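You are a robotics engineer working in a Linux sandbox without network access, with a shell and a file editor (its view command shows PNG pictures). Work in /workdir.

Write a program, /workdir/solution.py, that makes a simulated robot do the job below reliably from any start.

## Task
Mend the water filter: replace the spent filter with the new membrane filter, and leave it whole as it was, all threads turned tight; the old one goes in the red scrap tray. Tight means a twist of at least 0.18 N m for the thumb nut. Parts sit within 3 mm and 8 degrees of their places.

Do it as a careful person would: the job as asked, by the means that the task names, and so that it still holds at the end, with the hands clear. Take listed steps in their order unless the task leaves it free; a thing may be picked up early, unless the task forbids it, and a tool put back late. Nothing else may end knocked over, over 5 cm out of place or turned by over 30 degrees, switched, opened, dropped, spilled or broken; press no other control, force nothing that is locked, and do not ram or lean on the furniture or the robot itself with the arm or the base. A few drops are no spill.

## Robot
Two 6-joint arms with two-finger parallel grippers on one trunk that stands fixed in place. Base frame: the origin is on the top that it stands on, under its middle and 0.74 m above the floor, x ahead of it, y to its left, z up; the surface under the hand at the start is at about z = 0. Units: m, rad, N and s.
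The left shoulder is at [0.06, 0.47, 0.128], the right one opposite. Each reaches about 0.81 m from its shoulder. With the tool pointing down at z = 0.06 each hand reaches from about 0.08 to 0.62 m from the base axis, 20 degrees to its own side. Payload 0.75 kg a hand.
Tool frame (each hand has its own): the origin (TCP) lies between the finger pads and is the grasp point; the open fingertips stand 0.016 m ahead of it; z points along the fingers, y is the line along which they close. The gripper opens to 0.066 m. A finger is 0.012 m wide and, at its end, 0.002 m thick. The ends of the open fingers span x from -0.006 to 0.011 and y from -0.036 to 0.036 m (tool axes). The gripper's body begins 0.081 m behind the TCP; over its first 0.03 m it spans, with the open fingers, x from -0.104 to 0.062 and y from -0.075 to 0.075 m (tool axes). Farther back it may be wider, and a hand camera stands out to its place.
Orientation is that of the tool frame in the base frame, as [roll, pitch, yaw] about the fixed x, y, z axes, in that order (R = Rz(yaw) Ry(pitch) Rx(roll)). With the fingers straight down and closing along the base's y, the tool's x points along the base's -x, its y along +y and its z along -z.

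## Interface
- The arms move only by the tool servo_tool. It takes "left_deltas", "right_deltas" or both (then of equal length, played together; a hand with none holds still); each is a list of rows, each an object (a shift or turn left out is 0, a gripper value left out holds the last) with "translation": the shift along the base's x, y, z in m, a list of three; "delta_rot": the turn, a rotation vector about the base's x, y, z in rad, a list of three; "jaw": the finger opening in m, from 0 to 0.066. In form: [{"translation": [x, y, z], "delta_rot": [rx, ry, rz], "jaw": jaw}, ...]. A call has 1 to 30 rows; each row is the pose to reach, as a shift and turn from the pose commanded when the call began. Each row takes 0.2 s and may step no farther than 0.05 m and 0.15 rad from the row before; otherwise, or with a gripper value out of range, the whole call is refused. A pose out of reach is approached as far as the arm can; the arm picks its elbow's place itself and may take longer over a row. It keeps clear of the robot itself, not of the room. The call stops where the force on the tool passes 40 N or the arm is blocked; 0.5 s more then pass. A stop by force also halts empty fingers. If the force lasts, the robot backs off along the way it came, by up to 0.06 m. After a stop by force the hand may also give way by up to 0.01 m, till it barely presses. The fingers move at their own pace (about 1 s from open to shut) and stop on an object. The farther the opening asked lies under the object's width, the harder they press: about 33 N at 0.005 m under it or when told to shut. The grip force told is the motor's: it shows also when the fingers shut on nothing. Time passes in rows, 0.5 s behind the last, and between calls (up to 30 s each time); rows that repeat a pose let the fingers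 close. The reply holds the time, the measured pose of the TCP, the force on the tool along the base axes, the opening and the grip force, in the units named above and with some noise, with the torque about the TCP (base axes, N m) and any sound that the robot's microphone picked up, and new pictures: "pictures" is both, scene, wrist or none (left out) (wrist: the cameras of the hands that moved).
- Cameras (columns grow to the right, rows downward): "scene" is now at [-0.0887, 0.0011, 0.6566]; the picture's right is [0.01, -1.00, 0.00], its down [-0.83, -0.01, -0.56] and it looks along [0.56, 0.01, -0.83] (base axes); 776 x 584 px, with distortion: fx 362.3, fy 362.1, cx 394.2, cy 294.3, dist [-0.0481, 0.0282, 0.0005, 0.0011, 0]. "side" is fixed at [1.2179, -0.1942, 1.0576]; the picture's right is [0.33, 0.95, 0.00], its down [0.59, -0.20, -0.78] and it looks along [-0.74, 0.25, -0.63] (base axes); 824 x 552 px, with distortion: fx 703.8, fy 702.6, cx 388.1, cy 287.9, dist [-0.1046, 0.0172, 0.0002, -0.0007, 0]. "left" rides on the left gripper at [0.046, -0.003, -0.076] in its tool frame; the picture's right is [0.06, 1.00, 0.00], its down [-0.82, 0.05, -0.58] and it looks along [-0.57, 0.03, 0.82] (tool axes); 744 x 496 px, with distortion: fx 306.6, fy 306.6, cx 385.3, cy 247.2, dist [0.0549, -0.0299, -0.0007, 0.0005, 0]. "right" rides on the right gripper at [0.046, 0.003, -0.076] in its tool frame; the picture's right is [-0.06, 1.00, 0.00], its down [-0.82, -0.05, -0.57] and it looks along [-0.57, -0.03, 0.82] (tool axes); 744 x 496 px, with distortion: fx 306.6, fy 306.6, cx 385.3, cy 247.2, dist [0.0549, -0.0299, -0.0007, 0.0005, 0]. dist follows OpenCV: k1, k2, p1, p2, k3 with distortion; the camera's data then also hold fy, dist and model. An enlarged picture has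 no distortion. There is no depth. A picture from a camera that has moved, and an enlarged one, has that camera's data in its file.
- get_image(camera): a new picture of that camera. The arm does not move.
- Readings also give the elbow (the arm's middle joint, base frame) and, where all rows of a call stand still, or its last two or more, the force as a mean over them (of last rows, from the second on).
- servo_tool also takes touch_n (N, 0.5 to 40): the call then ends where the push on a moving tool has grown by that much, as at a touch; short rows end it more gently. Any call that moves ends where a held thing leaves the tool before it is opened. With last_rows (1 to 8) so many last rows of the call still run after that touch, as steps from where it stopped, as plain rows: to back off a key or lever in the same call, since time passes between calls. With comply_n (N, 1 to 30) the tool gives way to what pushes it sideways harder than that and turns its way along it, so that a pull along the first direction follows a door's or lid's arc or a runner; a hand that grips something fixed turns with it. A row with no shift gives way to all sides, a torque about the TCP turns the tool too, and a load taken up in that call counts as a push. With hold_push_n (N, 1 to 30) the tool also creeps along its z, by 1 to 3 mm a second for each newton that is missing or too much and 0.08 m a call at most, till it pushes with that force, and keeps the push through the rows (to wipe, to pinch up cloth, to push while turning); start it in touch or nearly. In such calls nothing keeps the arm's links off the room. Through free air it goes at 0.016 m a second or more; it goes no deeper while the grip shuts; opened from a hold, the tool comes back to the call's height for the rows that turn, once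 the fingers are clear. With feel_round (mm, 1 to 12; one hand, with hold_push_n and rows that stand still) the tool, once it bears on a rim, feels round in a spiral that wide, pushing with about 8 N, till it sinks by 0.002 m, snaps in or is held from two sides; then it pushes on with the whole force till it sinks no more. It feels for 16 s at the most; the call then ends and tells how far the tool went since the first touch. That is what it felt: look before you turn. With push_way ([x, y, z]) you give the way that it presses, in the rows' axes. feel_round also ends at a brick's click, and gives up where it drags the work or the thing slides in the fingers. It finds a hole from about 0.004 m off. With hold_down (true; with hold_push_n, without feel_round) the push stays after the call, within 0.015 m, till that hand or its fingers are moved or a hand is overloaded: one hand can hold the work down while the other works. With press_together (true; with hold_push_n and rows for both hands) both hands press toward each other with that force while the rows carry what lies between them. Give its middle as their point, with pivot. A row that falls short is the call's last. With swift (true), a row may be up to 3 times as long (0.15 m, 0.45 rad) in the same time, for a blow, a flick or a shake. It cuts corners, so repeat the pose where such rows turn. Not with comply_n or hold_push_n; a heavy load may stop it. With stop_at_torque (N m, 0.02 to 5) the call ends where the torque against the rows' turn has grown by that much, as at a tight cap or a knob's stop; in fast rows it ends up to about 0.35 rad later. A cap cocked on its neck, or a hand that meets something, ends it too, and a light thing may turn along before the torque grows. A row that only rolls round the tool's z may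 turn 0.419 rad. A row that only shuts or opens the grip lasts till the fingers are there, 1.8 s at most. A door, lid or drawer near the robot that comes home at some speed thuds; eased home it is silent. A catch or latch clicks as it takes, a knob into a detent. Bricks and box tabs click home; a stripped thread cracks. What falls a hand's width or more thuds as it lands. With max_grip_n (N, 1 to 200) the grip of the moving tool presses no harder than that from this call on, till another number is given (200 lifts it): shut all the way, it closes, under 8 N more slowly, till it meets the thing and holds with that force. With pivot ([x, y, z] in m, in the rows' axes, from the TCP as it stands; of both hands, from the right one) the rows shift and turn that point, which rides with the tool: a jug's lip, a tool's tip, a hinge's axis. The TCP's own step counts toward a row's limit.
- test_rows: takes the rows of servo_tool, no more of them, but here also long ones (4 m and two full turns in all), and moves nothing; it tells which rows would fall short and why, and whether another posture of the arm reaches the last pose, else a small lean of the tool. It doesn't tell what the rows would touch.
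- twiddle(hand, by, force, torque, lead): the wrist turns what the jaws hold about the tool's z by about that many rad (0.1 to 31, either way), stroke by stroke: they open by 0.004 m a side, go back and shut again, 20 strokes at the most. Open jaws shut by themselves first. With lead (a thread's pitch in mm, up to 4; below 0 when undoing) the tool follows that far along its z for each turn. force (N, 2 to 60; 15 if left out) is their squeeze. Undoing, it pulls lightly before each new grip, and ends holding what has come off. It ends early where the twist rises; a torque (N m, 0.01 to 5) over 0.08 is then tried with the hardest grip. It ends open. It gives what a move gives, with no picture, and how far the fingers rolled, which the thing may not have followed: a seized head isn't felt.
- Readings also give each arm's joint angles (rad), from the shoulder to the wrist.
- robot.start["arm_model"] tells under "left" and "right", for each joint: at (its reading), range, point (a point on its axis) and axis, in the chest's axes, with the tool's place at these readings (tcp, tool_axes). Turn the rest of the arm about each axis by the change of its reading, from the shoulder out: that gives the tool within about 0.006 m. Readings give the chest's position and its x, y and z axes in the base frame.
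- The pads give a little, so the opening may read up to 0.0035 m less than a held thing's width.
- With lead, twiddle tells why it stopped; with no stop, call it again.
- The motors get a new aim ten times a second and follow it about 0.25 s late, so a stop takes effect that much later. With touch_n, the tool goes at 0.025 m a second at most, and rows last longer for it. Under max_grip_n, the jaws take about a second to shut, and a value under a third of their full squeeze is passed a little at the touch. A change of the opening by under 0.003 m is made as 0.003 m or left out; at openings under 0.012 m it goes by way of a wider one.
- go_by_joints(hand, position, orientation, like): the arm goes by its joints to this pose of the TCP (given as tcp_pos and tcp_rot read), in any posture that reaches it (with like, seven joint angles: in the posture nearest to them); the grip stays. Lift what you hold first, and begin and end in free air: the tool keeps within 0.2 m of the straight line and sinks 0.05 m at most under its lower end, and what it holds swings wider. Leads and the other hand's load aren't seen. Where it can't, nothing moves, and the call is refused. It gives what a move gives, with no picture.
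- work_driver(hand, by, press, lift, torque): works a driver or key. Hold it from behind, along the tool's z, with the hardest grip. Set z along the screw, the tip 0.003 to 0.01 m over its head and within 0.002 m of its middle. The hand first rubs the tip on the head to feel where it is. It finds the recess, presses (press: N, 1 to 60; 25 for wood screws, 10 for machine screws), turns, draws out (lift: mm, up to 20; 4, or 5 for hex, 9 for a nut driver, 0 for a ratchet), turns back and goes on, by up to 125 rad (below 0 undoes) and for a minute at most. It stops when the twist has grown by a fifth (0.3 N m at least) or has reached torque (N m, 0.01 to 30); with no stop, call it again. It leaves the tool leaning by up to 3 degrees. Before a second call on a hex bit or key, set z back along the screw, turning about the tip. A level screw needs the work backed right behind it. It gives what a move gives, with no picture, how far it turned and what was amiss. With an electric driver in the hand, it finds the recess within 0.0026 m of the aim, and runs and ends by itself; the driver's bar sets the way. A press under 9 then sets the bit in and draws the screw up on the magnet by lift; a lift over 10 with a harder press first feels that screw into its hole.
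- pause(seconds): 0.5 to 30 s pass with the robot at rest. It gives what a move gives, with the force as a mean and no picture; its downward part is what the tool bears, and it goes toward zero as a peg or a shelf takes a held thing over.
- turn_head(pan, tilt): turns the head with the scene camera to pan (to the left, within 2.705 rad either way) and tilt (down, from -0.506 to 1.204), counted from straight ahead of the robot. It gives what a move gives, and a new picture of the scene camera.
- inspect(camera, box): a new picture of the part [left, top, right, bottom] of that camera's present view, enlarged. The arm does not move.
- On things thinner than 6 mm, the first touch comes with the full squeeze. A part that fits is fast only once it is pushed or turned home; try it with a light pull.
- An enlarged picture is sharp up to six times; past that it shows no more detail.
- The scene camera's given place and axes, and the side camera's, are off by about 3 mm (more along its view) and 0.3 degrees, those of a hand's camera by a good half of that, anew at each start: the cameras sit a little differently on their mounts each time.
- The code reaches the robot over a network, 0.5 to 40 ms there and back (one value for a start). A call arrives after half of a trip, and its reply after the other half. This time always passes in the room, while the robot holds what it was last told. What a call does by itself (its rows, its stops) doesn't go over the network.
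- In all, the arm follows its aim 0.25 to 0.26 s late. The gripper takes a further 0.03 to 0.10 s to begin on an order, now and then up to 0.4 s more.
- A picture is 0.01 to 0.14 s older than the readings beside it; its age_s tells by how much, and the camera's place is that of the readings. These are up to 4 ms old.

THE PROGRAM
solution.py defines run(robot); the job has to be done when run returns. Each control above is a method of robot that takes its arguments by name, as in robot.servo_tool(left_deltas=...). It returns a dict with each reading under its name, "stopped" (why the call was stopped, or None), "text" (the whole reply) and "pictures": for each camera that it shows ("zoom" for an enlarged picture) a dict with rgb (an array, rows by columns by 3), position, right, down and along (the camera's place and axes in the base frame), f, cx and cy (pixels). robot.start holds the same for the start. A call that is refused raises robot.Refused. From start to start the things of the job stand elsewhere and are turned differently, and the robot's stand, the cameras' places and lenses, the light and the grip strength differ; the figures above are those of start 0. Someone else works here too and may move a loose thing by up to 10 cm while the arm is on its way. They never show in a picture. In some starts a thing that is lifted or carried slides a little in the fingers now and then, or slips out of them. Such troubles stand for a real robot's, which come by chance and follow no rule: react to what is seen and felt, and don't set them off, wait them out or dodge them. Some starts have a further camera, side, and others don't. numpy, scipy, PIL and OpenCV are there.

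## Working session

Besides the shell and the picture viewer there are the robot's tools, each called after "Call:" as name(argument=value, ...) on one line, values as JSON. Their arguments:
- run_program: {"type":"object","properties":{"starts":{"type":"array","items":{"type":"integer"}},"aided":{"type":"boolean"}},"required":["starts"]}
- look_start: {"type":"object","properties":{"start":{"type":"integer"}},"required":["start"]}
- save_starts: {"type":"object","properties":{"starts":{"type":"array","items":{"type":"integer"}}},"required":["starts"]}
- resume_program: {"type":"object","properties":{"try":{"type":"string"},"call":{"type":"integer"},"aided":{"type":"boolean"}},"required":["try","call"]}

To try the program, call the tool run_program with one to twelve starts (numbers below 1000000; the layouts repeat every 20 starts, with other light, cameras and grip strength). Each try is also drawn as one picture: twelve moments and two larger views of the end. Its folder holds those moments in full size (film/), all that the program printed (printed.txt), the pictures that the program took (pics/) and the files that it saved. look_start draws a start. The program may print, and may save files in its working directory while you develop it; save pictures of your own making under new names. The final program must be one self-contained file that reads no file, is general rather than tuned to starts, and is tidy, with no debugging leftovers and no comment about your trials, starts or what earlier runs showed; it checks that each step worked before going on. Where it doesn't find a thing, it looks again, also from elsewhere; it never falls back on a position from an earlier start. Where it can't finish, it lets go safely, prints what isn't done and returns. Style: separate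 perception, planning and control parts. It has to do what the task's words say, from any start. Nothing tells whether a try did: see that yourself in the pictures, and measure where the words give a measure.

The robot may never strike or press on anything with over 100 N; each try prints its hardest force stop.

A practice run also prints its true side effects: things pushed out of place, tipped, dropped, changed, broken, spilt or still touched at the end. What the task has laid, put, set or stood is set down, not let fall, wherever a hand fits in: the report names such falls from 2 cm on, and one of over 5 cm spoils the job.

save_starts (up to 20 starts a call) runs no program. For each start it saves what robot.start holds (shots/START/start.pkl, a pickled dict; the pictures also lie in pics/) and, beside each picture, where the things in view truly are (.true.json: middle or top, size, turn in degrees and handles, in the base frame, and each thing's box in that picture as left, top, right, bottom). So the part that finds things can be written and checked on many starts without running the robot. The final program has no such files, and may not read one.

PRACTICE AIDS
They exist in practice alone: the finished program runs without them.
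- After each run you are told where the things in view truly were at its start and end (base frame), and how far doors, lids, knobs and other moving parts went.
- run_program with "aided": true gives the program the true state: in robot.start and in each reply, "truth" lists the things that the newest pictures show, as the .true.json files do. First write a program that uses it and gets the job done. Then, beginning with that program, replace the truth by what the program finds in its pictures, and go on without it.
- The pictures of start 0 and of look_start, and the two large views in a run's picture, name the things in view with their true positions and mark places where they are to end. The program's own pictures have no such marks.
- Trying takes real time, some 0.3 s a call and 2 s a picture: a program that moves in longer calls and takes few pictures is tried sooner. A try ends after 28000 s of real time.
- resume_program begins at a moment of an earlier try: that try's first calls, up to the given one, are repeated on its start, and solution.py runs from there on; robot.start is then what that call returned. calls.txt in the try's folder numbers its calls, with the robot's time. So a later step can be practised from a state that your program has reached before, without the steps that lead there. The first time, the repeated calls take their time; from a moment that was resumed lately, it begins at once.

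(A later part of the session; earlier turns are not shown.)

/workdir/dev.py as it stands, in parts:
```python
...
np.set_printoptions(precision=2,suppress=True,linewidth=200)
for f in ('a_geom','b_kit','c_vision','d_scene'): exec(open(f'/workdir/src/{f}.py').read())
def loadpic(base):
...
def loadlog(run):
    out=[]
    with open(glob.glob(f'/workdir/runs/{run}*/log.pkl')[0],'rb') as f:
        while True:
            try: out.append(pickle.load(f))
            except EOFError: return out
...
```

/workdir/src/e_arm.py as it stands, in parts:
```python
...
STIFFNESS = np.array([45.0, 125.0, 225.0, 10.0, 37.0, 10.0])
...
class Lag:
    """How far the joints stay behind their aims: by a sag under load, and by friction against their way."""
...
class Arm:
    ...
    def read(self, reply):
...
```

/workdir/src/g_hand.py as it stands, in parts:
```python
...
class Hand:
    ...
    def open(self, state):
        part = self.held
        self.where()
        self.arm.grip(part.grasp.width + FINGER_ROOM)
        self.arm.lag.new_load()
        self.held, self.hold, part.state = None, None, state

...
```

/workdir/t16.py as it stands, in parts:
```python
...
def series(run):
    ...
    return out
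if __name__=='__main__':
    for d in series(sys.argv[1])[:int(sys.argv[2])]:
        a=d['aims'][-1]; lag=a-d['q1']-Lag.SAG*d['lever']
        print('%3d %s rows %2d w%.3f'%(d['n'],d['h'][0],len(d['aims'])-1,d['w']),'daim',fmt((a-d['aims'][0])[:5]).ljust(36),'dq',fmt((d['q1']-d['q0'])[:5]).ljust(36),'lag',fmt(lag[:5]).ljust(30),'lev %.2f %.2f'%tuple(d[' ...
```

```bash
cd /workdir && export OMP_NUM_THREADS=1 && python3 t16.py 008_start4 1000 | awk '$1>=325 && $1<=455' | cut -c1-190
```

```text
325 r rows  3 w0.037 daim [-3.3 60.7 -9.1 2.4 7.5]             dq [-0.9 3.3 2.7 0.4 0.9]               lag [2.1 26.3 -5.3 -1.5 1.2]       lev -0.49 -0.30
326 r rows  3 w0.037 daim [-0.9 3.3 2.7 0.4 0.8]               dq [0.1 0.6 -1.1 0.0 0.6]               lag [1.1 29.0 -1.5 -1.1 1.4]       lev -0.49 -0.30
327 r rows  2 w0.037 daim [4.6 -70.0 13.4 -3.1 -15.4]          dq [2.2 -19.4 21.9 -2.0 -16.6]          lag [3.4 -21.7 -10.0 -2.3 2.6]     lev -0.49 -0.30
329 r rows  2 w0.037 daim [-2.2 54.7 -27.1 1.0 15.2]           dq [-0.3 7.7 -10.2 1.0 4.7]             lag [1.5 25.3 -26.9 -2.4 13.1]     lev -0.49 -0.30
330 r rows  2 w0.037 daim [-0.3 -26.3 15.1 1.0 -13.6]          dq [1.1 0.3 -0.6 -2.2 -0.1]             lag [0.1 -1.2 -11.2 0.8 -0.3]      lev -0.49 -0.30
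331 r rows  3 w0.037 daim [1.1 36.1 3.4 -1.8 5.3]              dq [1.5 8.4 4.1 0.1 -2.9]               lag [-0.3 26.4 -11.9 -1.0 7.9]     lev -0.50 -0.30
332 r rows  3 w0.037 daim [1.5 8.4 4.1 0.0 -3.1]               dq [0.3 13.9 -0.5 0.2 3.0]              lag [0.9 21.0 -7.3 -1.1 1.8]       lev -0.50 -0.29
333 r rows  2 w0.037 daim [0.3 -67.9 66.5 -5.6 -61.1]          dq [1.8 -19.9 55.5 -4.4 -50.4]          lag [-0.6 -27.1 3.7 -2.3 -8.9]     lev -0.49 -0.30
334 r rows  3 w0.037 daim [1.8 61.9 -11.5 1.6 13.7]            dq [-0.6 14.3 2.3 1.5 0.8]              lag [1.8 20.6 -10.2 -2.2 4.0]      lev -0.49 -0.29
335 r rows  2 w0.037 daim [-4.1 -63.4 41.8 -1.3 -42.7]         dq [1.9 -8.5 17.2 -1.6 -25.8]           lag [-4.3 -34.3 14.5 -1.8 -12.9]   lev -0.50 -0.30
336 r rows  3 w0.037 daim [5.5 69.2 -22.3 1.1 17.6]            dq [0.2 10.5 -8.1 -0.3 9.4]             lag [1.0 24.4 0.2 -0.4 -4.6]       lev -0.50 -0.30
337 r rows  3 w0.037 daim [0.2 10.5 -8.0 -0.3 9.2]             dq [0.1 4.0 -6.6 0.1 6.6]               lag [1.1 30.9 -1.2 -0.8 -2.0]      lev -0.50 -0.30
338 r rows  1 w0.037 daim [0.1 -31.9 -10.5 -0.6 7.1]           dq [0.8 0.9 -11.4 -0.8 12.1]            lag [0.4 -1.9 -0.3 -0.5 -7.0]      lev -0.50 -0.29
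339 r rows  1 w0.053 daim [0.0 0.0 0.0 0.0 0.0]                dq [0.4 0.1 -0.8 0.0 0.3]               lag [0.0 -2.0 0.5 -0.5 -7.3]       lev -0.50 -0.29
340 r rows  5 w0.053 daim [1.2 54.0 -220.4 -0.8 186.9]         dq [0.4 32.8 -211.2 -2.6 178.5]         lag [0.8 19.2 -8.9 1.3 1.1]        lev -0.50 -0.29
343 r rows 27 w0.045 daim [-1002.1 -629.1 1450.4 10.6 -851.5]  dq [-993.2 -635.9 1434.8 9.4 -843.8]    lag [-8.1 15.8 6.2 2.5 -6.7]       lev -0.29 -0.25
345 r rows  4 w0.045 daim [-2.7 67.1 43.0 7.3 -106.8]          dq [-6.6 69.4 41.2 4.7 -110.8]          lag [-4.2 13.6 7.7 5.1 -2.6]       lev -0.29 -0.23
347 r rows  4 w0.045 daim [3.5 42.3 22.2 -0.2 -62.6]           dq [-0.1 40.0 20.4 -1.2 -60.2]          lag [-0.6 15.8 9.3 6.1 -5.0]       lev -0.29 -0.22
348 r rows  2 w0.045 daim [-0.1 4.3 -11.9 -0.1 13.3]           dq [0.5 6.1 -0.0 -0.1 11.8]             lag [-1.2 13.9 -2.8 6.1 -3.5]      lev -0.29 -0.22
349 r rows  2 w0.045 daim [0.5 -14.6 -0.0 -3.4 -8.0]           dq [-0.8 -0.6 -1.0 -0.3 -4.3]           lag [0.2 -0.1 -1.8 3.0 -7.2]       lev -0.29 -0.22
350 r rows  1 w0.045 daim [-0.8 -0.6 -1.0 -0.3 4.6]            dq [0.9 -0.2 -0.2 -2.8 -1.7]            lag [-1.5 -0.5 -2.5 5.4 -0.9]      lev -0.29 -0.22
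351 r rows  1 w0.028 daim [0.0 0.0 0.0 0.0 0.0]                dq [-0.2 0.4 -0.9 -0.0 2.3]             lag [-1.3 -0.9 -1.6 5.5 -3.2]      lev -0.29 -0.22
352 r rows  7 w0.028 daim [0.7 -118.5 -73.7 -0.9 170.9]        dq [-2.4 -105.1 -64.0 2.1 162.1]        lag [1.8 -14.1 -10.7 2.5 5.6]      lev -0.29 -0.25
353 r rows 15 w0.028 daim [838.2 73.9 -621.9 7.7 577.9]        dq [842.9 43.6 -623.7 8.4 583.8]        lag [-2.9 19.2 -8.0 1.8 -0.2]      lev -0.35 -0.30
355 r rows  4 w0.028 daim [-65.9 72.4 -49.8 1.4 -23.6]         dq [-66.8 71.6 -49.8 -0.7 -16.8]        lag [-2.1 21.0 -8.0 3.9 -7.0]      lev -0.37 -0.30
356 r rows 10 w0.028 daim [0.7 -19.2 7.3 -2.6 3.6]             dq [-2.8 -0.3 -0.1 -0.6 -1.1]           lag [1.4 2.1 -0.6 1.9 -2.3]        lev -0.37 -0.30
358 r rows  5 w0.028 daim [4.0 -28.6 87.5 1.3 -88.4]           dq [3.0 -10.3 77.1 0.8 -83.7]           lag [2.3 -16.3 9.8 2.4 -6.9]       lev -0.37 -0.30
360 r rows  2 w0.028 daim [-3.5 39.3 -9.9 3.3 9.7]             dq [-1.9 6.2 1.0 6.9 0.3]               lag [0.8 16.8 -1.1 -1.2 2.5]       lev -0.37 -0.30
361 r rows  2 w0.028 daim [-1.9 -39.0 1.0 1.0 -6.0]            dq [-0.2 -3.6 -1.2 -1.1 -0.5]           lag [-1.0 -18.7 1.1 0.9 -3.0]      lev -0.37 -0.30
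362 r rows  2 w0.028 daim [-0.2 18.9 -1.1 -1.1 6.2]            dq [-2.9 -0.3 0.3 1.9 -0.5]             lag [1.7 0.5 -0.4 -2.1 3.7]        lev -0.37 -0.30
363 r rows  2 w0.028 daim [2.4 -0.3 0.3 1.9 3.7]               dq [0.0 -0.3 -0.3 -0.5 5.9]             lag [4.1 0.5 0.3 0.4 1.4]          lev -0.37 -0.30
364 r rows  2 w0.028 daim [2.7 -0.3 -0.3 -0.5 -9.5]            dq [3.3 -0.1 0.1 0.9 -0.3]              lag [3.5 0.3 -0.2 -1.1 -7.8]       lev -0.37 -0.30
365 r rows  3 w0.028 daim [-4.3 26.9 4.1 0.2 4.8]              dq [1.1 6.9 -0.1 -0.6 -1.4]             lag [-2.0 20.3 4.0 -0.3 -1.6]      lev -0.37 -0.30
366 r rows  3 w0.028 daim [1.1 6.9 -0.1 -0.5 -1.5]             dq [-0.5 1.1 1.6 0.4 -0.7]              lag [-0.3 26.1 2.3 -1.2 -2.4]      lev -0.37 -0.30
367 r rows  3 w0.028 daim [-0.5 1.1 1.6 0.3 -0.8]              dq [0.1 4.5 -0.5 -0.7 1.1]              lag [-1.0 22.7 4.4 -0.2 -4.2]      lev -0.37 -0.30
368 r rows  3 w0.028 daim [0.1 4.5 -0.5 -0.6 1.0]              dq [-1.0 4.2 1.4 0.9 -0.7]              lag [0.2 23.0 2.5 -1.7 -2.5]       lev -0.37 -0.30
369 r rows  3 w0.028 daim [-1.0 4.2 1.4 0.9 -0.8]              dq [-0.3 2.3 0.8 0.9 0.7]               lag [-0.5 25.0 3.0 -1.8 -4.0]      lev -0.37 -0.30
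370 r rows  3 w0.028 daim [-0.3 2.2 0.8 0.9 0.6]               dq [0.8 5.6 0.6 -0.6 -0.9]              lag [-1.7 21.6 3.2 -0.3 -2.5]      lev -0.37 -0.30
371 r rows  3 w0.028 daim [0.8 5.6 0.6 -0.6 -1.0]              dq [-1.5 6.4 1.1 0.8 1.2]               lag [0.7 20.8 2.7 -1.7 -4.7]       lev -0.37 -0.29
372 r rows  3 w0.028 daim [-1.5 6.4 1.1 0.8 1.1]               dq [0.0 0.0 0.0 0.0 0.0]                lag [-0.8 27.2 3.8 -0.9 -3.6]      lev -0.37 -0.29
373 r rows  1 w0.028 daim [-0.0 -27.0 -3.9 0.8 0.6]            dq [0.2 0.3 -0.4 0.0 0.3]               lag [-1.0 -0.1 0.4 -0.2 -3.3]      lev -0.37 -0.29
374 r rows  1 w0.028 daim [0.0 0.0 0.0 0.0 0.0]                dq [-0.1 -0.3 0.1 -0.1 0.2]             lag [-0.9 0.2 0.3 -0.1 -3.5]       lev -0.37 -0.29
375 r rows 16 w0.029 daim [0.1 24.1 2.2 -0.6 0.1]              dq [-1.9 7.9 -1.9 0.7 -0.9]             lag [1.1 16.4 4.4 -1.3 -2.5]       lev -0.37 -0.29
376 r rows  1 w0.029 daim [-0.8 -18.2 -5.4 -0.2 -3.0]          dq [0.2 0.1 -0.2 0.0 -0.1]              lag [-1.0 0.0 0.1 -0.2 -2.9]       lev -0.37 -0.29
377 r rows  1 w0.045 daim [0.0 0.0 0.0 0.0 0.0]                dq [-0.1 -0.4 -0.3 0.3 -7.9]            lag [-0.9 0.5 0.4 -0.5 5.0]        lev -0.38 -0.29
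378 r rows 11 w0.045 daim [0.1 -0.4 -0.5 0.3 -8.0]             dq [2.5 -0.7 -33.1 -9.8 38.2]           lag [-3.3 0.8 33.0 9.6 -41.2]      lev -0.38 -0.29
380 r rows  2 w0.045 daim [9.0 -29.2 17.4 -9.8 -6.0]           dq [5.9 -4.0 10.9 -6.4 -3.7]            lag [-0.1 -24.5 39.4 6.3 -43.5]    lev -0.37 -0.29
381 r rows  2 w0.045 daim [-1.0 -8.2 10.2 3.4 -11.2]           dq [2.2 -3.2 5.6 -0.5 -4.1]             lag [-3.3 -29.5 44.1 10.2 -50.6]   lev -0.37 -0.29
382 r rows  2 w0.045 daim [2.2 -6.4 1.6 -10.4 -2.2]            dq [2.6 -12.0 3.1 -10.1 -3.7]           lag [-3.7 -24.0 42.6 9.9 -49.1]    lev -0.37 -0.30
383 r rows  2 w0.045 daim [2.6 16.9 6.9 4.9 -8.7]              dq [2.0 -0.7 5.0 2.2 -8.7]              lag [-3.1 -6.4 44.4 12.6 -49.0]    lev -0.37 -0.30
384 r rows  2 w0.045 daim [2.0 -0.7 1.0 -5.4 -1.5]             dq [3.8 -0.2 5.5 -5.0 -4.2]             lag [-4.9 -6.9 39.9 12.1 -46.3]    lev -0.37 -0.30
386 r rows  2 w0.045 daim [-6.1 -0.2 -8.1 8.1 7.3]             dq [-1.1 0.1 0.1 4.2 0.5]               lag [-9.9 -7.2 31.7 16.0 -39.5]    lev -0.37 -0.30
387 r rows  2 w0.045 daim [-7.1 0.1 7.9 8.6 -7.9]              dq [-8.9 0.2 1.8 8.6 -9.4]              lag [-8.2 -7.2 37.8 16.0 -38.0]    lev -0.37 -0.30
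388 r rows  2 w0.045 daim [6.2 0.2 -0.1 3.2 -0.0]              dq [0.5 -0.5 3.8 3.7 -3.8]              lag [-2.5 -6.5 34.0 15.5 -34.2]    lev -0.37 -0.30
389 r rows  2 w0.045 daim [0.5 -0.5 13.9 -3.2 -18.0]           dq [0.1 -0.4 7.3 -0.5 -9.1]             lag [-2.0 -6.6 40.6 12.9 -43.0]    lev -0.37 -0.30
390 r rows  2 w0.045 daim [0.1 -0.4 7.4 -0.5 -8.9]             dq [0.8 0.1 1.6 -1.1 -3.2]              lag [-2.8 -7.1 46.4 13.4 -48.7]    lev -0.37 -0.30
391 r rows  1 w0.045 daim [0.8 0.1 -27.8 -1.1 16.4]            dq [0.6 1.1 -9.1 1.0 8.3]               lag [-2.6 -8.1 27.7 11.4 -40.7]    lev -0.37 -0.30
392 r rows  1 w0.029 daim [0.0 0.0 0.0 0.0 0.0]                dq [0.7 -0.1 -2.3 -6.1 1.9]             lag [-3.3 -8.0 30.0 17.4 -42.6]    lev -0.38 -0.30
393 r rows  1 w0.029 daim [1.3 1.0 -11.4 -5.1 10.2]            dq [-0.3 0.4 -4.1 0.4 5.4]              lag [-1.6 -7.4 22.7 12.0 -37.7]    lev -0.38 -0.30
394 r rows  1 w0.029 daim [0.0 0.0 0.0 0.0 0.0]                dq [1.0 -0.3 -1.0 -1.9 1.0]             lag [-2.7 -7.1 23.7 13.9 -38.8]    lev -0.38 -0.30
395 r rows 16 w0.029 daim [0.7 24.6 -2.4 -1.3 6.3]             dq [4.2 5.0 7.2 -7.4 2.4]               lag [-6.2 12.4 14.0 20.1 -34.9]    lev -0.37 -0.30
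396 r rows  1 w0.029 daim [4.2 -19.4 4.6 -7.7 2.5]             dq [4.1 0.6 -1.1 -7.1 1.1]              lag [-6.0 -7.7 19.7 19.4 -33.4]    lev -0.37 -0.30
397 r rows  1 w0.045 daim [0.0 0.0 0.0 0.0 0.0]                dq [5.1 0.1 -2.5 0.3 0.1]               lag [-11.1 -7.8 22.2 19.1 -33.6]   lev -0.37 -0.30
398 r rows 16 w0.045 daim [9.1 0.7 -3.6 -6.8 1.2]              dq [2.2 -4.4 -14.3 0.3 12.1]            lag [-4.2 -2.6 32.9 12.1 -44.5]    lev -0.37 -0.30
400 r rows  2 w0.045 daim [-16.8 -4.4 32.4 17.1 -33.6]         dq [-14.9 1.1 19.4 16.8 -29.2]          lag [-6.2 -8.0 46.0 12.4 -48.9]    lev -0.38 -0.30
401 r rows  2 w0.045 daim [-2.3 1.1 17.2 -0.9 -12.5]           dq [-1.6 -1.1 23.1 0.9 -17.2]           lag [-6.8 -6.0 40.0 10.5 -44.2]    lev -0.37 -0.30
403 r rows  2 w0.045 daim [4.4 -24.3 -10.1 0.9 -5.2]           dq [2.6 -6.8 0.2 -0.8 -5.7]             lag [-5.0 -23.5 29.8 12.3 -43.8]   lev -0.37 -0.30
404 r rows  2 w0.045 daim [-3.0 38.6 0.2 -0.8 3.3]             dq [-0.8 3.1 -0.8 0.8 1.3]              lag [-7.2 12.1 30.8 10.7 -41.7]    lev -0.37 -0.30
405 r rows  2 w0.045 daim [-2.6 -17.9 -0.8 0.8 1.3]            dq [-0.7 -0.0 0.0 -0.1 -0.0]            lag [-9.2 -5.8 29.9 11.5 -40.4]    lev -0.37 -0.30
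406 r rows  1 w0.045 daim [6.8 -0.0 0.0 -0.1 -0.0]             dq [0.0 0.0 0.0 0.0 0.0]                lag [-2.4 -5.8 30.0 11.5 -40.5]    lev -0.37 -0.30
407 r rows  1 w0.029 daim [0.0 0.0 0.0 0.0 0.0]                dq [1.4 -0.4 0.1 -5.2 -0.3]             lag [-3.8 -5.4 29.9 16.7 -40.1]    lev -0.37 -0.30
408 r rows  1 w0.029 daim [1.4 -0.4 0.1 -5.2 -0.3]             dq [-0.2 0.0 0.3 -0.0 0.0]              lag [-2.3 -5.8 29.7 11.5 -40.5]    lev -0.37 -0.30
409 r rows  1 w0.029 daim [0.0 0.0 0.0 0.0 0.0]                dq [0.2 0.2 -0.2 -0.1 0.0]              lag [-2.5 -6.0 29.9 11.6 -40.5]    lev -0.37 -0.30
410 r rows 16 w0.029 daim [0.1 24.3 2.7 0.3 -0.0]              dq [3.9 0.3 13.2 -9.7 -10.4]            lag [-6.3 17.9 19.4 21.5 -30.1]    lev -0.37 -0.30
411 r rows  1 w0.029 daim [3.9 -23.7 10.6 -10.1 -10.4]         dq [3.5 1.5 -1.9 -5.9 2.2]              lag [-5.9 -7.3 31.8 17.3 -42.7]    lev -0.37 -0.30
412 r rows  1 w0.045 daim [0.0 0.0 0.0 0.0 0.0]                dq [1.5 -0.2 0.5 2.2 -4.8]              lag [-7.5 -7.0 31.4 15.1 -38.0]    lev -0.37 -0.30
413 r rows 16 w0.045 daim [5.0 1.2 -1.4 -3.6 -2.5]             dq [1.1 -3.1 4.2 2.4 -2.7]              lag [-3.5 -2.7 25.8 9.0 -37.7]     lev -0.37 -0.30
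415 r rows  2 w0.045 daim [-14.2 -28.1 4.1 18.5 -11.7]         dq [-11.2 -3.6 0.5 15.3 -5.8]           lag [-6.6 -27.2 29.4 12.1 -43.6]   lev -0.37 -0.30
416 r rows  1 w0.045 daim [3.6 18.5 0.5 -1.1 3.9]              dq [-0.2 -0.0 -0.3 -0.0 0.1]            lag [-2.7 -8.7 30.3 11.0 -39.9]    lev -0.37 -0.30
417 r rows  1 w0.029 daim [0.0 0.0 0.0 0.0 0.0]                dq [0.7 -0.1 -0.7 -3.9 0.8]             lag [-3.5 -8.6 31.0 15.0 -40.6]    lev -0.37 -0.30
418 r rows  1 w0.029 daim [0.5 -0.1 -1.0 -3.9 0.9]             dq [0.2 0.2 -0.2 -0.1 0.0]              lag [-3.1 -8.9 30.2 11.1 -39.8]    lev -0.37 -0.30
419 r rows  1 w0.029 daim [0.0 0.0 0.0 0.0 0.0]                dq [0.0 0.0 0.0 0.0 0.0]                lag [-3.1 -8.9 30.2 11.1 -39.8]    lev -0.37 -0.30
420 r rows 16 w0.029 daim [0.2 24.4 2.4 0.3 0.1]               dq [4.5 -0.6 14.6 -9.9 -10.5]           lag [-7.4 16.0 17.9 21.3 -29.2]    lev -0.37 -0.30
421 r rows  1 w0.029 daim [4.5 -24.7 12.0 -10.2 -10.6]         dq [3.5 -0.3 0.6 -6.0 -0.5]             lag [-6.4 -8.4 29.4 17.0 -39.2]    lev -0.37 -0.30
422 r rows  1 w0.045 daim [0.0 0.0 0.0 0.0 0.0]                dq [2.3 0.8 -0.5 0.4 -8.0]              lag [-8.8 -9.2 29.9 16.6 -31.2]    lev -0.37 -0.30
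423 r rows 16 w0.045 daim [5.8 0.5 0.0 -5.6 -8.6]              dq [2.3 -13.5 1.8 -3.0 2.6]             lag [-5.2 4.7 28.2 14.0 -42.4]     lev -0.37 -0.30
425 r rows  2 w0.045 daim [-14.4 8.6 1.8 17.3 -4.5]            dq [-11.4 7.7 -1.3 17.5 -3.9]           lag [-8.2 5.8 31.2 13.8 -42.9]     lev -0.37 -0.30
426 r rows  1 w0.045 daim [4.4 -17.9 -1.3 -1.6 3.9]            dq [-0.3 -0.7 0.8 0.3 1.2]              lag [-3.6 -11.4 29.1 11.9 -40.3]   lev -0.37 -0.30
427 r rows  1 w0.029 daim [0.0 0.0 0.0 0.0 0.0]                dq [0.5 -0.7 -1.0 -2.0 2.3]             lag [-4.1 -10.7 30.1 13.9 -42.5]   lev -0.37 -0.30
428 r rows  1 w0.029 daim [0.2 -1.4 -0.2 -1.7 3.5]             dq [0.0 0.1 0.3 -0.0 -0.3]              lag [-3.9 -12.2 29.7 12.3 -38.7]   lev -0.37 -0.30
429 r rows  1 w0.029 daim [0.0 0.0 0.0 0.0 0.0]                dq [-0.0 0.0 -0.0 0.0 0.1]              lag [-3.9 -12.2 29.7 12.2 -38.8]   lev -0.37 -0.30
430 r rows 16 w0.029 daim [-0.0 24.1 2.9 0.4 -0.1]             dq [3.8 -1.3 11.5 -7.9 -11.5]           lag [-7.7 13.1 21.2 20.6 -27.4]    lev -0.37 -0.30
431 r rows  1 w0.029 daim [3.8 -25.2 8.8 -8.4 -11.6]           dq [2.1 0.8 -1.1 -3.6 1.5]              lag [-5.9 -12.9 31.0 15.8 -40.5]   lev -0.37 -0.30
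432 r rows  1 w0.045 daim [0.0 0.0 0.0 0.0 0.0]                dq [3.4 -1.4 2.5 -0.8 -6.5]             lag [-9.3 -11.4 28.6 16.6 -34.0]   lev -0.37 -0.30
433 r rows 16 w0.045 daim [5.4 -0.7 1.4 -4.3 -5.0]             dq [0.5 -16.6 -1.4 -1.7 6.1]            lag [-4.3 4.4 31.4 13.9 -45.1]     lev -0.37 -0.31
435 r rows  2 w0.045 daim [-15.6 24.0 -25.3 17.8 23.3]         dq [-9.4 20.6 -19.9 16.1 17.2]          lag [-10.5 7.9 26.0 15.5 -39.0]    lev -0.37 -0.30
436 r rows  2 w0.045 daim [-6.4 6.4 8.7 6.5 4.9]               dq [-5.1 6.0 -0.4 3.7 2.3]              lag [-11.8 8.3 35.1 18.3 -36.3]    lev -0.37 -0.30
437 r rows  1 w0.045 daim [5.5 -18.4 -0.4 -3.0 -5.0]           dq [0.1 -0.4 0.7 3.1 -0.8]              lag [-6.4 -9.7 34.0 12.2 -40.5]    lev -0.37 -0.30
438 r rows  1 w0.029 daim [0.0 0.0 0.0 0.0 0.0]                dq [1.4 0.5 -0.4 -4.0 0.9]              lag [-7.7 -10.2 34.4 16.2 -41.4]   lev -0.37 -0.30
439 r rows  1 w0.029 daim [1.4 0.1 0.3 -0.9 0.1]               dq [0.0 0.0 0.0 0.0 0.0]                lag [-6.3 -10.1 34.7 15.3 -41.3]   lev -0.37 -0.30
440 r rows  1 w0.029 daim [0.0 0.0 0.0 0.0 0.0]                dq [0.0 0.0 0.0 0.0 0.0]                lag [-6.3 -10.1 34.7 15.3 -41.3]   lev -0.37 -0.30
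441 r rows 16 w0.029 daim [-0.0 24.1 2.6 0.3 0.1]              dq [1.6 0.9 11.2 -3.3 -10.5]            lag [-7.9 13.0 26.1 18.8 -30.8]    lev -0.37 -0.30
442 r rows  1 w0.029 daim [1.6 -23.1 8.6 -3.5 -10.5]           dq [0.0 0.4 -0.5 -0.1 0.6]              lag [-6.3 -10.5 35.2 15.3 -41.9]   lev -0.37 -0.30
443 r rows  1 w0.045 daim [0.0 0.0 0.0 0.0 0.0]                dq [0.1 -1.2 3.6 0.3 -8.4]              lag [-6.4 -9.2 31.6 15.0 -33.5]    lev -0.37 -0.30
444 r rows 16 w0.045 daim [0.1 -0.9 3.1 0.3 -7.8]              dq [-0.2 -14.8 3.1 5.7 7.7]             lag [-6.1 4.6 31.6 9.6 -49.0]      lev -0.37 -0.30
446 r rows  2 w0.045 daim [-7.0 22.5 -16.8 5.7 7.7]            dq [-2.3 19.4 -10.5 1.7 -1.8]           lag [-10.8 7.9 25.2 13.6 -39.5]    lev -0.38 -0.30
447 r rows  2 w0.045 daim [-2.6 -18.1 9.6 1.7 4.3]             dq [-1.7 -0.9 1.0 1.5 -1.2]             lag [-11.7 -9.4 33.8 13.7 -33.9]   lev -0.38 -0.30
448 r rows  1 w0.045 daim [4.8 -0.9 1.0 1.5 -7.4]              dq [0.2 0.0 0.3 -0.1 -0.0]              lag [-7.1 -10.3 34.5 15.3 -41.3]   lev -0.38 -0.30
449 r rows  1 w0.029 daim [0.0 0.0 0.0 0.0 0.0]                dq [-1.9 -0.3 0.4 0.0 -0.4]             lag [-5.2 -10.0 34.1 15.3 -40.9]   lev -0.38 -0.30
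450 r rows  1 w0.029 daim [-1.7 -0.3 0.7 -0.0 -0.4]            dq [1.0 0.2 -0.1 -1.9 0.3]              lag [-7.8 -10.5 34.9 17.1 -41.6]   lev -0.38 -0.30
451 r rows  1 w0.029 daim [0.0 0.0 0.0 0.0 0.0]                dq [0.1 -0.0 0.0 -0.1 0.0]              lag [-7.9 -10.5 34.9 17.2 -41.6]   lev -0.38 -0.30
452 r rows 16 w0.018 daim [1.1 24.3 2.5 -1.9 0.4]              dq [-18.5 -23.9 20.8 -34.9 38.3]        lag [11.7 37.0 16.5 50.3 -79.5]    lev -0.36 -0.29
453 r rows  1 w0.017 daim [-6.8 -28.0 29.5 15.3 -41.3]         dq [-4.0 -18.7 25.8 12.5 -30.9]         lag [-2.9 8.4 9.1 2.8 -10.4]       lev -0.36 -0.30
454 r rows  1 w0.045 daim [0.0 0.0 0.0 0.0 0.0]                dq [-7.4 -0.6 5.6 -0.1 -14.3]           lag [4.6 9.0 3.5 2.9 3.9]          lev -0.36 -0.30
```

```bash
cd /workdir && export OMP_NUM_THREADS=1 && python3 - <<'E'
from dev import *
np.set_printoptions(precision=4)
L=loadlog('008_start4')
for n,tag,name,kw,r in L:
    if 374<=n<=380 and name=='servo_tool':
        print(n,{k:v for k,v in kw.items() if 'deltas' not in k})
        for row in kw['right_deltas']: print('    ',np.array(row['translation']),np.array(row['delta_rot']),row.get('jaw'))
        print('  ',' | '.join(l for l in r['text'].split('\n') if not l.startswith('left')))
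E
```

```text
374 {'max_grip_n': 12.0}
     [0. 0. 0.] [0. 0. 0.] 0.0
   clock: 509.7 | right_tcp_pos: [0.3217, -0.2035, 0.1836] | right_tcp_rot: [3.095, 0.009, 0.591] | right_force: [0.4, 1.5, -2.7] | right_mean force: [-0.07, 0.89, -2.03] | right_torque: [-0.05, -0.06, -0.01] | right_grip_width: 0.0283 | right_gripper_force: 14.2 | right_joint angles: [0.819, 0.068, 0.0, 1.637, -0.044, 1.456, -2.909] | right_elbow: [0.115, -0.412, 0.423] | right joints allow a turn about the tool's z of: [5.934, 0.0] | chest position: [-0.0001, 0.0002, 0.1279] | chest axes: [[1.0, 0.0, 0.0], [0.0, 1.0, 0.0], [0.0, 0.0, 1.0]] | head pan, tilt: [-0.003, 0.96]
375 {'stop_at_torque': 0.1}
     [ 0.0007  0.0006 -0.0097] [-0.0197  0.0177  0.001 ] None
     [ 0.0007  0.0006 -0.0097] [-0.0083  0.0043 -0.3861] None
     [ 0.0007  0.0006 -0.0097] [ 0.0035 -0.0095 -0.7731] None
     [ 0.0007  0.0007 -0.0097] [ 0.0159 -0.0238 -1.1601] None
     [ 0.0008  0.0007 -0.0097] [ 0.0288 -0.0386 -1.547 ] None
     [ 0.0008  0.0006 -0.0097] [ 0.0424 -0.0539 -1.9339] None
     [ 0.0009  0.0006 -0.0097] [ 0.0567 -0.0699 -2.3208] None
     [ 0.0009  0.0006 -0.0097] [ 0.0718 -0.0868 -2.7076] None
     [ 0.0009  0.0005 -0.0097] [ 0.0881 -0.1045 -3.0943] None
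     [ 0.0009  0.0005 -0.0097] [-0.085   0.0993  2.7954] None
     [ 0.0008  0.0005 -0.0097] [-0.0781  0.09    2.4081] None
     [ 0.0008  0.0005 -0.0097] [-0.0704  0.0799  2.0209] None
     [ 0.0008  0.0005 -0.0097] [-0.0619  0.0691  1.6336] None
     [ 0.0007  0.0005 -0.0097] [-0.0528  0.0577  1.2465] None
     [ 0.0007  0.0005 -0.0097] [-0.0431  0.0458  0.8593] None
     [ 0.0007  0.0005 -0.0097] [-0.0328  0.0334  0.4722] None
   clock: 513.6 | right_tcp_pos: [0.323, -0.2032, 0.1812] | right_tcp_rot: [-3.096, 0.019, 3.072] | right_force: [-3.3, -3.4, -3.2] | right_torque: [0.05, -0.16, -0.07] | right_grip_width: 0.0285 | right_gripper_force: 13.0 | right_joint angles: [0.815, 0.075, 0.0, 1.635, -0.044, 1.454, 0.892] | right_elbow: [0.116, -0.4103, 0.4229] | right joints allow a turn about the tool's z of: [2.094, -3.84] | chest position: [-0.0001, 0.0002, 0.1279] | chest axes: [[1.0, 0.0, 0.0], [0.0, 1.0, 0.0], [0.0, 0.0, 1.0]] | head pan, tilt: [-0.003, 0.96] | stopped in row 12 (right hand): the torque grew by the amount asked; the commanded pose is now the measured one
376 {}
     [0.0008 0.0004 0.0084] [ 0.0192 -0.0183  0.0001] None
   clock: 514.3 | right_tcp_pos: [0.323, -0.2031, 0.1812] | right_tcp_rot: [-3.096, 0.019, 3.075] | right_force: [5.0, 5.1, 0.3] | right_torque: [-0.33, 0.32, -0.07] | right_grip_width: 0.0285 | right_gripper_force: 12.7 | right_joint angles: [0.815, 0.075, 0.0, 1.635, -0.044, 1.454, 0.888] | right_elbow: [0.116, -0.4103, 0.4229] | right joints allow a turn about the tool's z of: [2.094, -3.84] | chest position: [-0.0001, 0.0002, 0.1279] | chest axes: [[1.0, 0.0, 0.0], [0.0, 1.0, 0.0], [0.0, 0.0, 1.0]] | head pan, tilt: [-0.003, 0.96]
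377 {'max_grip_n': 200.0}
     [0. 0. 0.] [0. 0. 0.] 0.045200000000000004
   clock: 515.2 | right_tcp_pos: [0.3241, -0.2019, 0.1814] | right_tcp_rot: [-3.103, 0.024, 3.079] | right_force: [1.3, 1.6, -4.2] | right_mean force: [4.84, 4.68, -0.45] | right_torque: [0.2, -0.13, 0.06] | right_grip_width: 0.0455 | right_gripper_force: 0.0 | right_joint angles: [0.817, 0.075, 0.0, 1.635, -0.044, 1.447, 0.885] | right_elbow: [0.116, -0.4103, 0.4229] | right joints allow a turn about the tool's z of: [2.094, -3.84] | chest position: [-0.0001, 0.0002, 0.1279] | chest axes: [[1.0, 0.0, 0.0], [0.0, 1.0, 0.0], [0.0, 0.0, 1.0]] | head pan, tilt: [-0.003, 0.96]
378 {}
     [0.0011 0.0013 0.0003] [ 0.0064 -0.0057  0.0072] None
     [0.0011 0.0013 0.0003] [-0.0074  0.0035  0.3851] None
     [0.0011 0.0014 0.0003] [-0.0214  0.0129  0.763 ] None
     [0.0011 0.0014 0.0003] [-0.0356  0.0224  1.1409] None
     [0.0011 0.0014 0.0003] [-0.05    0.0321  1.5188] None
     [0.0011 0.0015 0.0003] [-0.0645  0.0419  1.8966] None
     [0.001  0.0015 0.0003] [-0.0793  0.052   2.2745] None
     [0.001  0.0015 0.0003] [-0.0944  0.0623  2.6523] None
     [0.001  0.0015 0.0003] [-0.1098  0.0729  3.0301] None
     [0.0009 0.0014 0.0003] [ 0.1058 -0.0706 -2.8691] None
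     [0.0009 0.0014 0.0003] [ 0.0936 -0.0628 -2.4911] None
   clock: 518.0 | right_tcp_pos: [0.3248, -0.2024, 0.1916] | right_tcp_rot: [3.086, 0.007, 0.578] | right_force: [-0.3, -0.1, 2.4] | right_torque: [-0.23, 0.27, -0.08] | right_grip_width: 0.0455 | right_gripper_force: 0.0 | right_joint angles: [0.819, 0.075, 0.0, 1.6, -0.054, 1.484, -2.897] | right_elbow: [0.116, -0.4103, 0.4229] | right joints allow a turn about the tool's z of: [5.934, 0.0] | chest position: [-0.0001, 0.0002, 0.1279] | chest axes: [[1.0, 0.0, 0.0], [0.0, 1.0, 0.0], [0.0, 0.0, 1.0]] | head pan, tilt: [-0.003, 0.96]
380 {}
     [-0.0042 -0.0024  0.0058] [ 0.0065 -0.0193  0.0087] None
     [-0.0042 -0.0024  0.0058] [ 0.0065 -0.0193  0.0087] None
   clock: 519.1 | right_tcp_pos: [0.3228, -0.2032, 0.19] | right_tcp_rot: [3.079, 0.009, 0.59] | right_force: [10.8, 9.2, 3.8] | right_torque: [-0.07, 0.16, 0.0] | right_grip_width: 0.0455 | right_gripper_force: 0.0 | right_joint angles: [0.826, 0.072, 0.0, 1.613, -0.059, 1.48, -2.902] | right_elbow: [0.1152, -0.411, 0.423] | right joints allow a turn about the tool's z of: [5.934, 0.0] | chest position: [-0.0001, 0.0002, 0.1279] | chest axes: [[1.0, 0.0, 0.0], [0.0, 1.0, 0.0], [0.0, 0.0, 1.0]] | head pan, tilt: [-0.003, 0.96]
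```

```bash
cd /workdir && export OMP_NUM_THREADS=1 && cat > t24.py <<'E'
from dev import *
for f in ('e_arm',): exec(open(f'/workdir/src/{f}.py').read())
exec(open('t16.py').read().split("if __name__")[0].replace('from dev import *',''))
fmt=lambda v,k=1e3:'['+' '.join('%5.1f'%(x*k) for x in np.ravel(v))+']'
for d in series(sys.argv[1]):
    if int(sys.argv[2])<=d['n']<=int(sys.argv[3]):
        a=d['aims'][-1]; lag=a-d['q1']-Lag.SAG*d['lever']
        print('%3d %s rows %2d w%.3f'%(d['n'],d['h'][0],len(d['aims'])-1,d['w']),'dq',fmt((d['q1']-d['q0'])[:5]),'lag',fmt(lag),'tau/K',fmt(-d['tau']/STIFFNESS),'STOP' if d['stopped'] else '')
E
python3 t24.py 008_start4 364 400; grep -c "!!" runs/00*/trace.txt; grep -h "!!" runs/00*/trace.txt | cut -c1-150
```

```text
364 r rows  2 w0.028 dq [  3.3  -0.1   0.1   0.9  -0.3] lag [  3.5   0.3  -0.2  -1.1  -7.8   1.1] tau/K [  9.4 -10.3 -12.1   8.3 -29.2  -2.6] 
365 r rows  3 w0.028 dq [  1.1   6.9  -0.1  -0.6  -1.4] lag [ -2.0  20.3   4.0  -0.3  -1.6  -1.9] tau/K [-12.2  10.9   3.9 -26.7  -7.1   2.6] 
366 r rows  3 w0.028 dq [ -0.5   1.1   1.6   0.4  -0.7] lag [ -0.3  26.1   2.3  -1.2  -2.4  -0.3] tau/K [ -9.7  25.5   3.0 -23.9 -36.4  -0.8] 
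367 r rows  3 w0.028 dq [  0.1   4.5  -0.5  -0.7   1.1] lag [ -1.0  22.7   4.4  -0.2  -4.2   1.0] tau/K [-16.0  17.7   2.0 -32.0 -23.8  -1.2] 
368 r rows  3 w0.028 dq [ -1.0   4.2   1.4   0.9  -0.7] lag [  0.2  23.0   2.5  -1.7  -2.5   2.2] tau/K [-17.8  20.7   6.4 -38.7 -13.1   0.2] 
369 r rows  3 w0.028 dq [ -0.3   2.3   0.8   0.9   0.7] lag [ -0.5  25.0   3.0  -1.8  -4.0   0.7] tau/K [-17.5  20.8   4.3 -37.9 -18.0   0.5] 
370 r rows  3 w0.028 dq [  0.8   5.6   0.6  -0.6  -0.9] lag [ -1.7  21.6   3.2  -0.3  -2.5   0.4] tau/K [ -7.2  18.8   4.1  -9.1 -19.3  -2.8] 
371 r rows  3 w0.028 dq [ -1.5   6.4   1.1   0.8   1.2] lag [  0.7  20.8   2.7  -1.7  -4.7   0.9] tau/K [ -8.3  20.1   5.9  -7.9 -17.4  -2.3] 
372 r rows  3 w0.028 dq [  0.0   0.0   0.0   0.0   0.0] lag [ -0.8  27.2   3.8  -0.9  -3.6  -0.8] tau/K [ -1.0  25.6   1.3  12.7 -41.4   1.5] 
373 r rows  1 w0.028 dq [  0.2   0.3  -0.4   0.0   0.3] lag [ -1.0  -0.1   0.4  -0.2  -3.3  -0.9] tau/K [ -5.2  -0.9   2.7  -1.9  14.7  -2.5] 
374 r rows  1 w0.028 dq [ -0.1  -0.3   0.1  -0.1   0.2] lag [ -0.9   0.2   0.3  -0.1  -3.5   0.1] tau/K [ -6.1  -8.6  -2.0  -9.1   7.8  -1.2] 
375 r rows 16 w0.029 dq [ -1.9   7.9  -1.9   0.7  -0.9] lag [  1.1  16.4   4.4  -1.3  -2.5 2009.7] tau/K [  1.9  -6.4  -8.6   2.4 -21.3  -7.9] STOP
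376 r rows  1 w0.029 dq [  0.2   0.1  -0.2   0.0  -0.1] lag [ -1.0   0.0   0.1  -0.2  -2.9   2.2] tau/K [  1.4  -5.8   6.0   2.3  26.0  -4.9] 
377 r rows  1 w0.045 dq [ -0.1  -0.4  -0.3   0.3  -7.9] lag [ -0.9   0.5   0.4  -0.5   5.0   6.0] tau/K [ -3.0 -11.6  -2.2  -9.7  17.9   5.1] 
378 r rows 11 w0.045 dq [  2.5  -0.7 -33.1  -9.8  38.2] lag [ -3.3   0.8  33.0   9.6 -41.2  -2.4] tau/K [  0.6   4.5   1.3  -5.3 -11.4  -6.1] 
380 r rows  2 w0.045 dq [  5.9  -4.0  10.9  -6.4  -3.7] lag [ -0.1 -24.5  39.4   6.3 -43.5   4.5] tau/K [ 10.2   3.1  18.8  32.6  71.2   1.0] 
381 r rows  2 w0.045 dq [  2.2  -3.2   5.6  -0.5  -4.1] lag [ -3.3 -29.5  44.1  10.2 -50.6   1.9] tau/K [  0.8  -0.6  15.0   4.9  62.7  -1.3] 
382 r rows  2 w0.045 dq [  2.6 -12.0   3.1 -10.1  -3.7] lag [ -3.7 -24.0  42.6   9.9 -49.1   2.2] tau/K [  4.5   3.4  17.8  27.2  62.5  -1.9] 
383 r rows  2 w0.045 dq [  2.0  -0.7   5.0   2.2  -8.7] lag [ -3.1  -6.4  44.4  12.6 -49.0   2.0] tau/K [  5.1   8.2  11.5  29.7  29.0  -0.7] 
384 r rows  2 w0.045 dq [  3.8  -0.2   5.5  -5.0  -4.2] lag [ -4.9  -6.9  39.9  12.1 -46.3  -1.4] tau/K [  5.9   6.8  12.1  14.0  33.7  -3.4] 
386 r rows  2 w0.045 dq [ -1.1   0.1   0.1   4.2   0.5] lag [ -9.9  -7.2  31.7  16.0 -39.5   1.8] tau/K [ -8.2  -4.7  -2.1 -16.8   6.6  -2.0] 
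387 r rows  2 w0.045 dq [ -8.9   0.2   1.8   8.6  -9.4] lag [ -8.2  -7.2  37.8  16.0 -38.0   0.5] tau/K [ -5.7   8.8  13.6   1.7  33.3  -1.9] 
388 r rows  2 w0.045 dq [  0.5  -0.5   3.8   3.7  -3.8] lag [ -2.5  -6.5  34.0  15.5 -34.2   2.0] tau/K [  8.1   6.1  11.9  35.2  33.6  -0.7] 
389 r rows  2 w0.045 dq [  0.1  -0.4   7.3  -0.5  -9.1] lag [ -2.0  -6.6  40.6  12.9 -43.0   0.5] tau/K [ -7.3   7.5  12.3  -3.9  31.1  -2.3] 
390 r rows  2 w0.045 dq [  0.8   0.1   1.6  -1.1  -3.2] lag [ -2.8  -7.1  46.4  13.4 -48.7  -1.6] tau/K [  5.0  10.8  13.2  27.8  28.1  -2.0] 
391 r rows  1 w0.045 dq [  0.6   1.1  -9.1   1.0   8.3] lag [ -2.6  -8.1  27.7  11.4 -40.7   3.1] tau/K [  9.4 -14.8 -18.0   1.8 -40.7  -3.0] 
392 r rows  1 w0.029 dq [  0.7  -0.1  -2.3  -6.1   1.9] lag [ -3.3  -8.0  30.0  17.4 -42.6  -0.2] tau/K [ 13.9  -4.5  -2.8  39.5  -8.6   2.4] 
393 r rows  1 w0.029 dq [ -0.3   0.4  -4.1   0.4   5.4] lag [ -1.6  -7.4  22.7  12.0 -37.7  -0.1] tau/K [  8.1 -32.8 -29.4 -13.9 -55.1  -8.4] 
394 r rows  1 w0.029 dq [  1.0  -0.3  -1.0  -1.9   1.0] lag [ -2.7  -7.1  23.7  13.9 -38.8   0.6] tau/K [ 11.0 -27.8 -27.1  -2.3 -54.8  -5.4] 
395 r rows 16 w0.029 dq [  4.2   5.0   7.2  -7.4   2.4] lag [ -6.2  12.4  14.0  20.1 -34.9   8.4] tau/K [ 21.5   8.5 -14.8  33.3 -75.9   3.1] 
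396 r rows  1 w0.029 dq [  4.1   0.6  -1.1  -7.1   1.1] lag [ -6.0  -7.7  19.7  19.4 -33.4  -7.3] tau/K [ 22.1 -13.9 -15.1  35.8 -35.1  -5.1] 
397 r rows  1 w0.045 dq [  5.1   0.1  -2.5   0.3   0.1] lag [-11.1  -7.8  22.2  19.1 -33.6  -5.5] tau/K [  5.0 -15.7 -14.2  -8.5 -29.9   0.7] 
398 r rows 16 w0.045 dq [  2.2  -4.4 -14.3   0.3  12.1] lag [ -4.2  -2.6  32.9  12.1 -44.5 -11.0] tau/K [  6.7  -0.5  -0.9  14.4 -11.2  -1.3] 
400 r rows  2 w0.045 dq [-14.9   1.1  19.4  16.8 -29.2] lag [ -6.2  -8.0  46.0  12.4 -48.9   5.7] tau/K [ -3.6  10.1  12.2  12.7  25.7   1.9] 
runs/007_start0/trace.txt:2
runs/007_start1/trace.txt:2
runs/007_start4/trace.txt:2
runs/007_start8/trace.txt:3
runs/008_start0/trace.txt:2
runs/008_start1/trace.txt:3
runs/008_start11/trace.txt:3
runs/008_start16/trace.txt:3
runs/008_start2/trace.txt:0
runs/008_start4/trace.txt:4
runs/008_start5/trace.txt:3
runs/008_start8/trace.txt:2
#30 t37      !! servo_tool None pop
#62 t79      !! servo_tool None pop
#27 t35      !! servo_tool None pop
#59 t77      !! servo_tool None pop
#26 t34      !! servo_tool None pop
#61 t80      !! servo_tool None pop
#23 t30      !! servo_tool None pop
#56 t74      !! servo_tool None pop
#205 t259      !! servo_tool stopped in row 6 (left hand): the held thing left the tool; the commanded pose is now the measured one None
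#19 t26      !! servo_tool None pop
#43 t60      !! servo_tool None pop
#19 t27      !! servo_tool None pop
#40 t58      !! servo_tool None pop
#447 t641      !! servo_tool stopped in row 2 (right hand): the force on the tool passed its limit at 40 N (the readings are from after the stop); the
#20 t26      !! servo_tool None pop
#43 t59      !! servo_tool None pop
#363 t505      !! servo_tool stopped in row 8 (right hand): the held thing left the tool; the commanded pose is now the measured one None
#20 t27      !! servo_tool None pop
#42 t59      !! servo_tool None pop
#231 t340      !! servo_tool stopped in row 5 (right hand): the held thing left the tool; the commanded pose is now the measured one None
#19 t25      !! servo_tool None pop
#43 t63      !! servo_tool None pop
#375 t514      !! servo_tool stopped in row 12 (right hand): the torque grew by the amount asked; the commanded pose is now the measured one None
#452 t620      !! servo_tool stopped in row 16 (right hand): the held thing left the tool; the commanded pose is now the measured one None
#19 t25      !! servo_tool None pop
#43 t59      !! servo_tool None pop
#431 t612      !! servo_tool stopped in row 16 (right hand): the held thing left the tool; the commanded pose is now the measured one None
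#25 t32      !! servo_tool None pop
#48 t65      !! servo_tool None pop
```

```bash
cd /workdir && export OMP_NUM_THREADS=1 && sed -n 40,80p dev.py; awk '/===== 9/,0' runs/008_start8/trace.txt | cut -c1-200 | head -40
```

```text
        miss,w=o.match(0.8); off=o.offsets()
        for p,n,m,ww,f in zip(o.pixels,o.normal,miss,w,off):
            dot(p+n*f,(0,255,0) if abs(m)<0.5 and ww>0.1 else (255,255,0) if abs(m)<1.2 and ww>0.1 else (255,0,255),0.9)
    if out: Image.fromarray(im).save(out)
    return im
def tile(ims,cols,out):
    h=max(i.shape[0] for i in ims);w=max(i.shape[1] for i in ims)
    W=np.zeros((h*((len(ims)+cols-1)//cols),w*cols,3),np.uint8)
    for k,i in enumerate(ims): W[h*(k//cols):h*(k//cols)+i.shape[0],w*(k%cols):w*(k%cols)+i.shape[1]]=i
    Image.fromarray(W).save(out)
exec(open('/workdir/src/e_arm.py').read())
def loadlog(run):
    out=[]
    with open(glob.glob(f'/workdir/runs/{run}*/log.pkl')[0],'rb') as f:
        while True:
            try: out.append(pickle.load(f))
            except EOFError: return out
def pic(r,cam=None):
    p=dict(r['pictures'][cam] if cam else list(r['pictures'].values())[0]); p['rgb']=cv2.imdecode(p['rgb'],1); return p
def tool(r,h): return pose(r[h+'_tcp_pos'],Rotation.from_euler('xyz',r[h+'_tcp_rot']).as_matrix())
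def fmt(v,k=1e3): return '['+' '.join('%.1f'%(x*k) for x in np.ravel(v))+']'
def fpose(e): return fmt(e[:3])+fmt(e[3:],1/DEG)
#351 t488 ===== 9 screw the right thumb nut on
#352 t495 r go [29.7 -411.9 67.0] miss [-0.2 0.1 -1.5][-0.0 -0.2 0.2] q [ 0.2  -0.08  2.23 -0.04  0.96  0.24] lean 0
#353 t495 r look True 0.82/146 corr [0.1 -0.0 0.1][-0.0 0.0 -0.0] | right thumb nut:- 0.76/48;
#354 t496 r move [30.6 -412.2 37.9] miss [-1.1 -0.1 -0.9][0.1 -0.3 -0.0]
#355 t496 r look True 0.85/138 corr [-0.0 0.7 0.6][0.0 0.0 -0.0] | right thumb nut:- 0.67/50;
#355 t496 r settle [-0.9 0.1 -1.5][0.1 -0.4 -0.0] -> [-0.9 0.1 -1.5][0.1 -0.4 -0.0]
#356 t498 r move [31.2 -411.5 21.2] miss [-1.6 0.1 -0.7][0.2 -0.3 0.0]
#357 t499 r settle [-1.6 0.1 -0.7][0.2 -0.3 0.0] -> [-0.3 0.5 0.1][0.3 -0.8 0.0]
#359 t501 r grip (0, 200.0) moved [1.3 -0.7 1.2][-0.2 -0.1 0.2] w 0.0281
#360 t502 r move [35.3 -412.0 69.3] miss [-4.0 -0.5 -2.8][-0.3 0.3 -0.3]
#361 t506 r go [-27.5 -147.8 229.9] miss [0.1 -2.1 -2.4][-0.1 0.3 -0.1] q [ 0.97  0.11  1.43 -0.03  1.58  1.  ] lean 1
#362 t506 r look True 0.80/540 corr [-0.0 -0.1 -0.7][-0.0 -0.2 0.0] | right stud:- 0.00/0; right thumb nut err[0.8 0.2 -1.1] z207.4 tilt 0.7/0 0.67/35; hold [-0.5 -0.0 0.3][0.1 -0.2 0.0]
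#363 t508 r go [2.1 -150.0 220.1] miss [-0.5 0.1 -2.3][-0.3 0.3 0.0] q [ 0.9   0.16  1.39 -0.03  1.56  0.93] lean 1
#364 t510 r roll -2.90 at -2.888 moved [-0.2 -0.7 0.7] [1.9 -150.7 220.8] Tz 0.0 w 0.0281
#365 t510 r look True 0.77/483 corr [-0.0 -0.0 0.7][-0.1 -0.1 0.0] | right thumb nut err[0.4 0.1 -0.1] z199.4 tilt 1.3/1 0.80/52; hold [-0.8 -0.1 0.6][0.0 0.0 0.0]
#366 t512 r move [-0.4 -150.7 199.1] miss [0.2 0.0 1.1][0.5 -0.4 0.2]
#367 t512 r look True 0.74/485 corr [-0.3 0.2 0.1][0.0 -0.0 0.0] | right thumb nut err[0.1 -0.6 -0.6] z176.9 tilt 0.3/1 0.73/48; hold [-0.9 -0.0 0.8][-0.0 0.4 0.0]
#372 t517 r settle [1.5 -0.1 1.1][0.3 0.0 0.0] -> [-0.8 0.3 -0.1][-0.2 0.4 0.3]
#373 t518 r push -3.0 moved [0.5 0.3 -2.0][-0.1 0.1 -0.0] [1.1 -150.6 198.4] F [ 1.9  2.5 12.4] w 0.0281
#374 t520 r push -3.0 moved [0.1 -0.0 -0.1][0.0 -0.0 -0.0] [1.2 -150.6 198.3] F [ 0.5  1.5 12.3] w 0.0281
#376 t522 r grip (0, 12.0) moved [0.9 0.1 -0.1][0.2 -0.1 -0.1] w 0.0283
#377 t526 r roll 2.90 at 2.884 moved [3.1 -2.2 -0.3] [5.3 -152.7 197.9] Tz 0.02 w 0.0283
#379 t528 r grip (0.045200000000000004,) moved [-0.2 0.9 0.1][0.2 -0.1 -0.1] w 0.0454
#380 t531 r roll -2.90 at -2.885 moved [0.9 -0.5 1.1] [6.0 -152.4 199.1] Tz -0.01 w 0.0454
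#381 t531 r look True 0.70/568 corr [0.1 0.1 0.6][-0.1 -0.0 -0.1] | right thumb nut err[-7.7 -15.7 18.0] z175.5 tilt 0.0/180 0.00/0;
#382 t532 r settle [-6.0 2.1 -3.7][-1.2 0.7 0.0] -> [-0.6 -0.4 -1.5][-0.6 -0.1 -0.9]
#383 t532 r look True 0.72/569 corr [0.2 -0.1 0.1][-0.0 -0.1 -0.0] | right thumb nut err[-7.6 -15.6 18.0] z175.5 tilt 0.0/180 0.01/1;
#384 t534 r settle [-0.6 -0.2 -1.5][-0.6 -0.0 0.0] -> [0.4 -0.3 0.1][-0.5 -0.4 -0.0]
#386 t538 r grip (0, 12.0) moved [0.1 -0.0 -1.5][-0.1 -0.1 -0.1] w 0.0
#386 t538 Traceback (most recent call last):
  File "solution.py", line 1891, in dev_run
    try: step(*args)
         ~~~~^^^^^^^
  File "solution.py", line 1773, in screw_nut
    hand.close_on(nut, RUNNING_GRIP)
    ~~~~~~~~~~~~~^^^^^^^^^^^^^^^^^^^
  File "solution.py", line 1862, in g
    r=f(s,*a,**k); after(s,a,k,r,pre); return r
  File "solution.py", line 1498, in close_on
    self.check()
```

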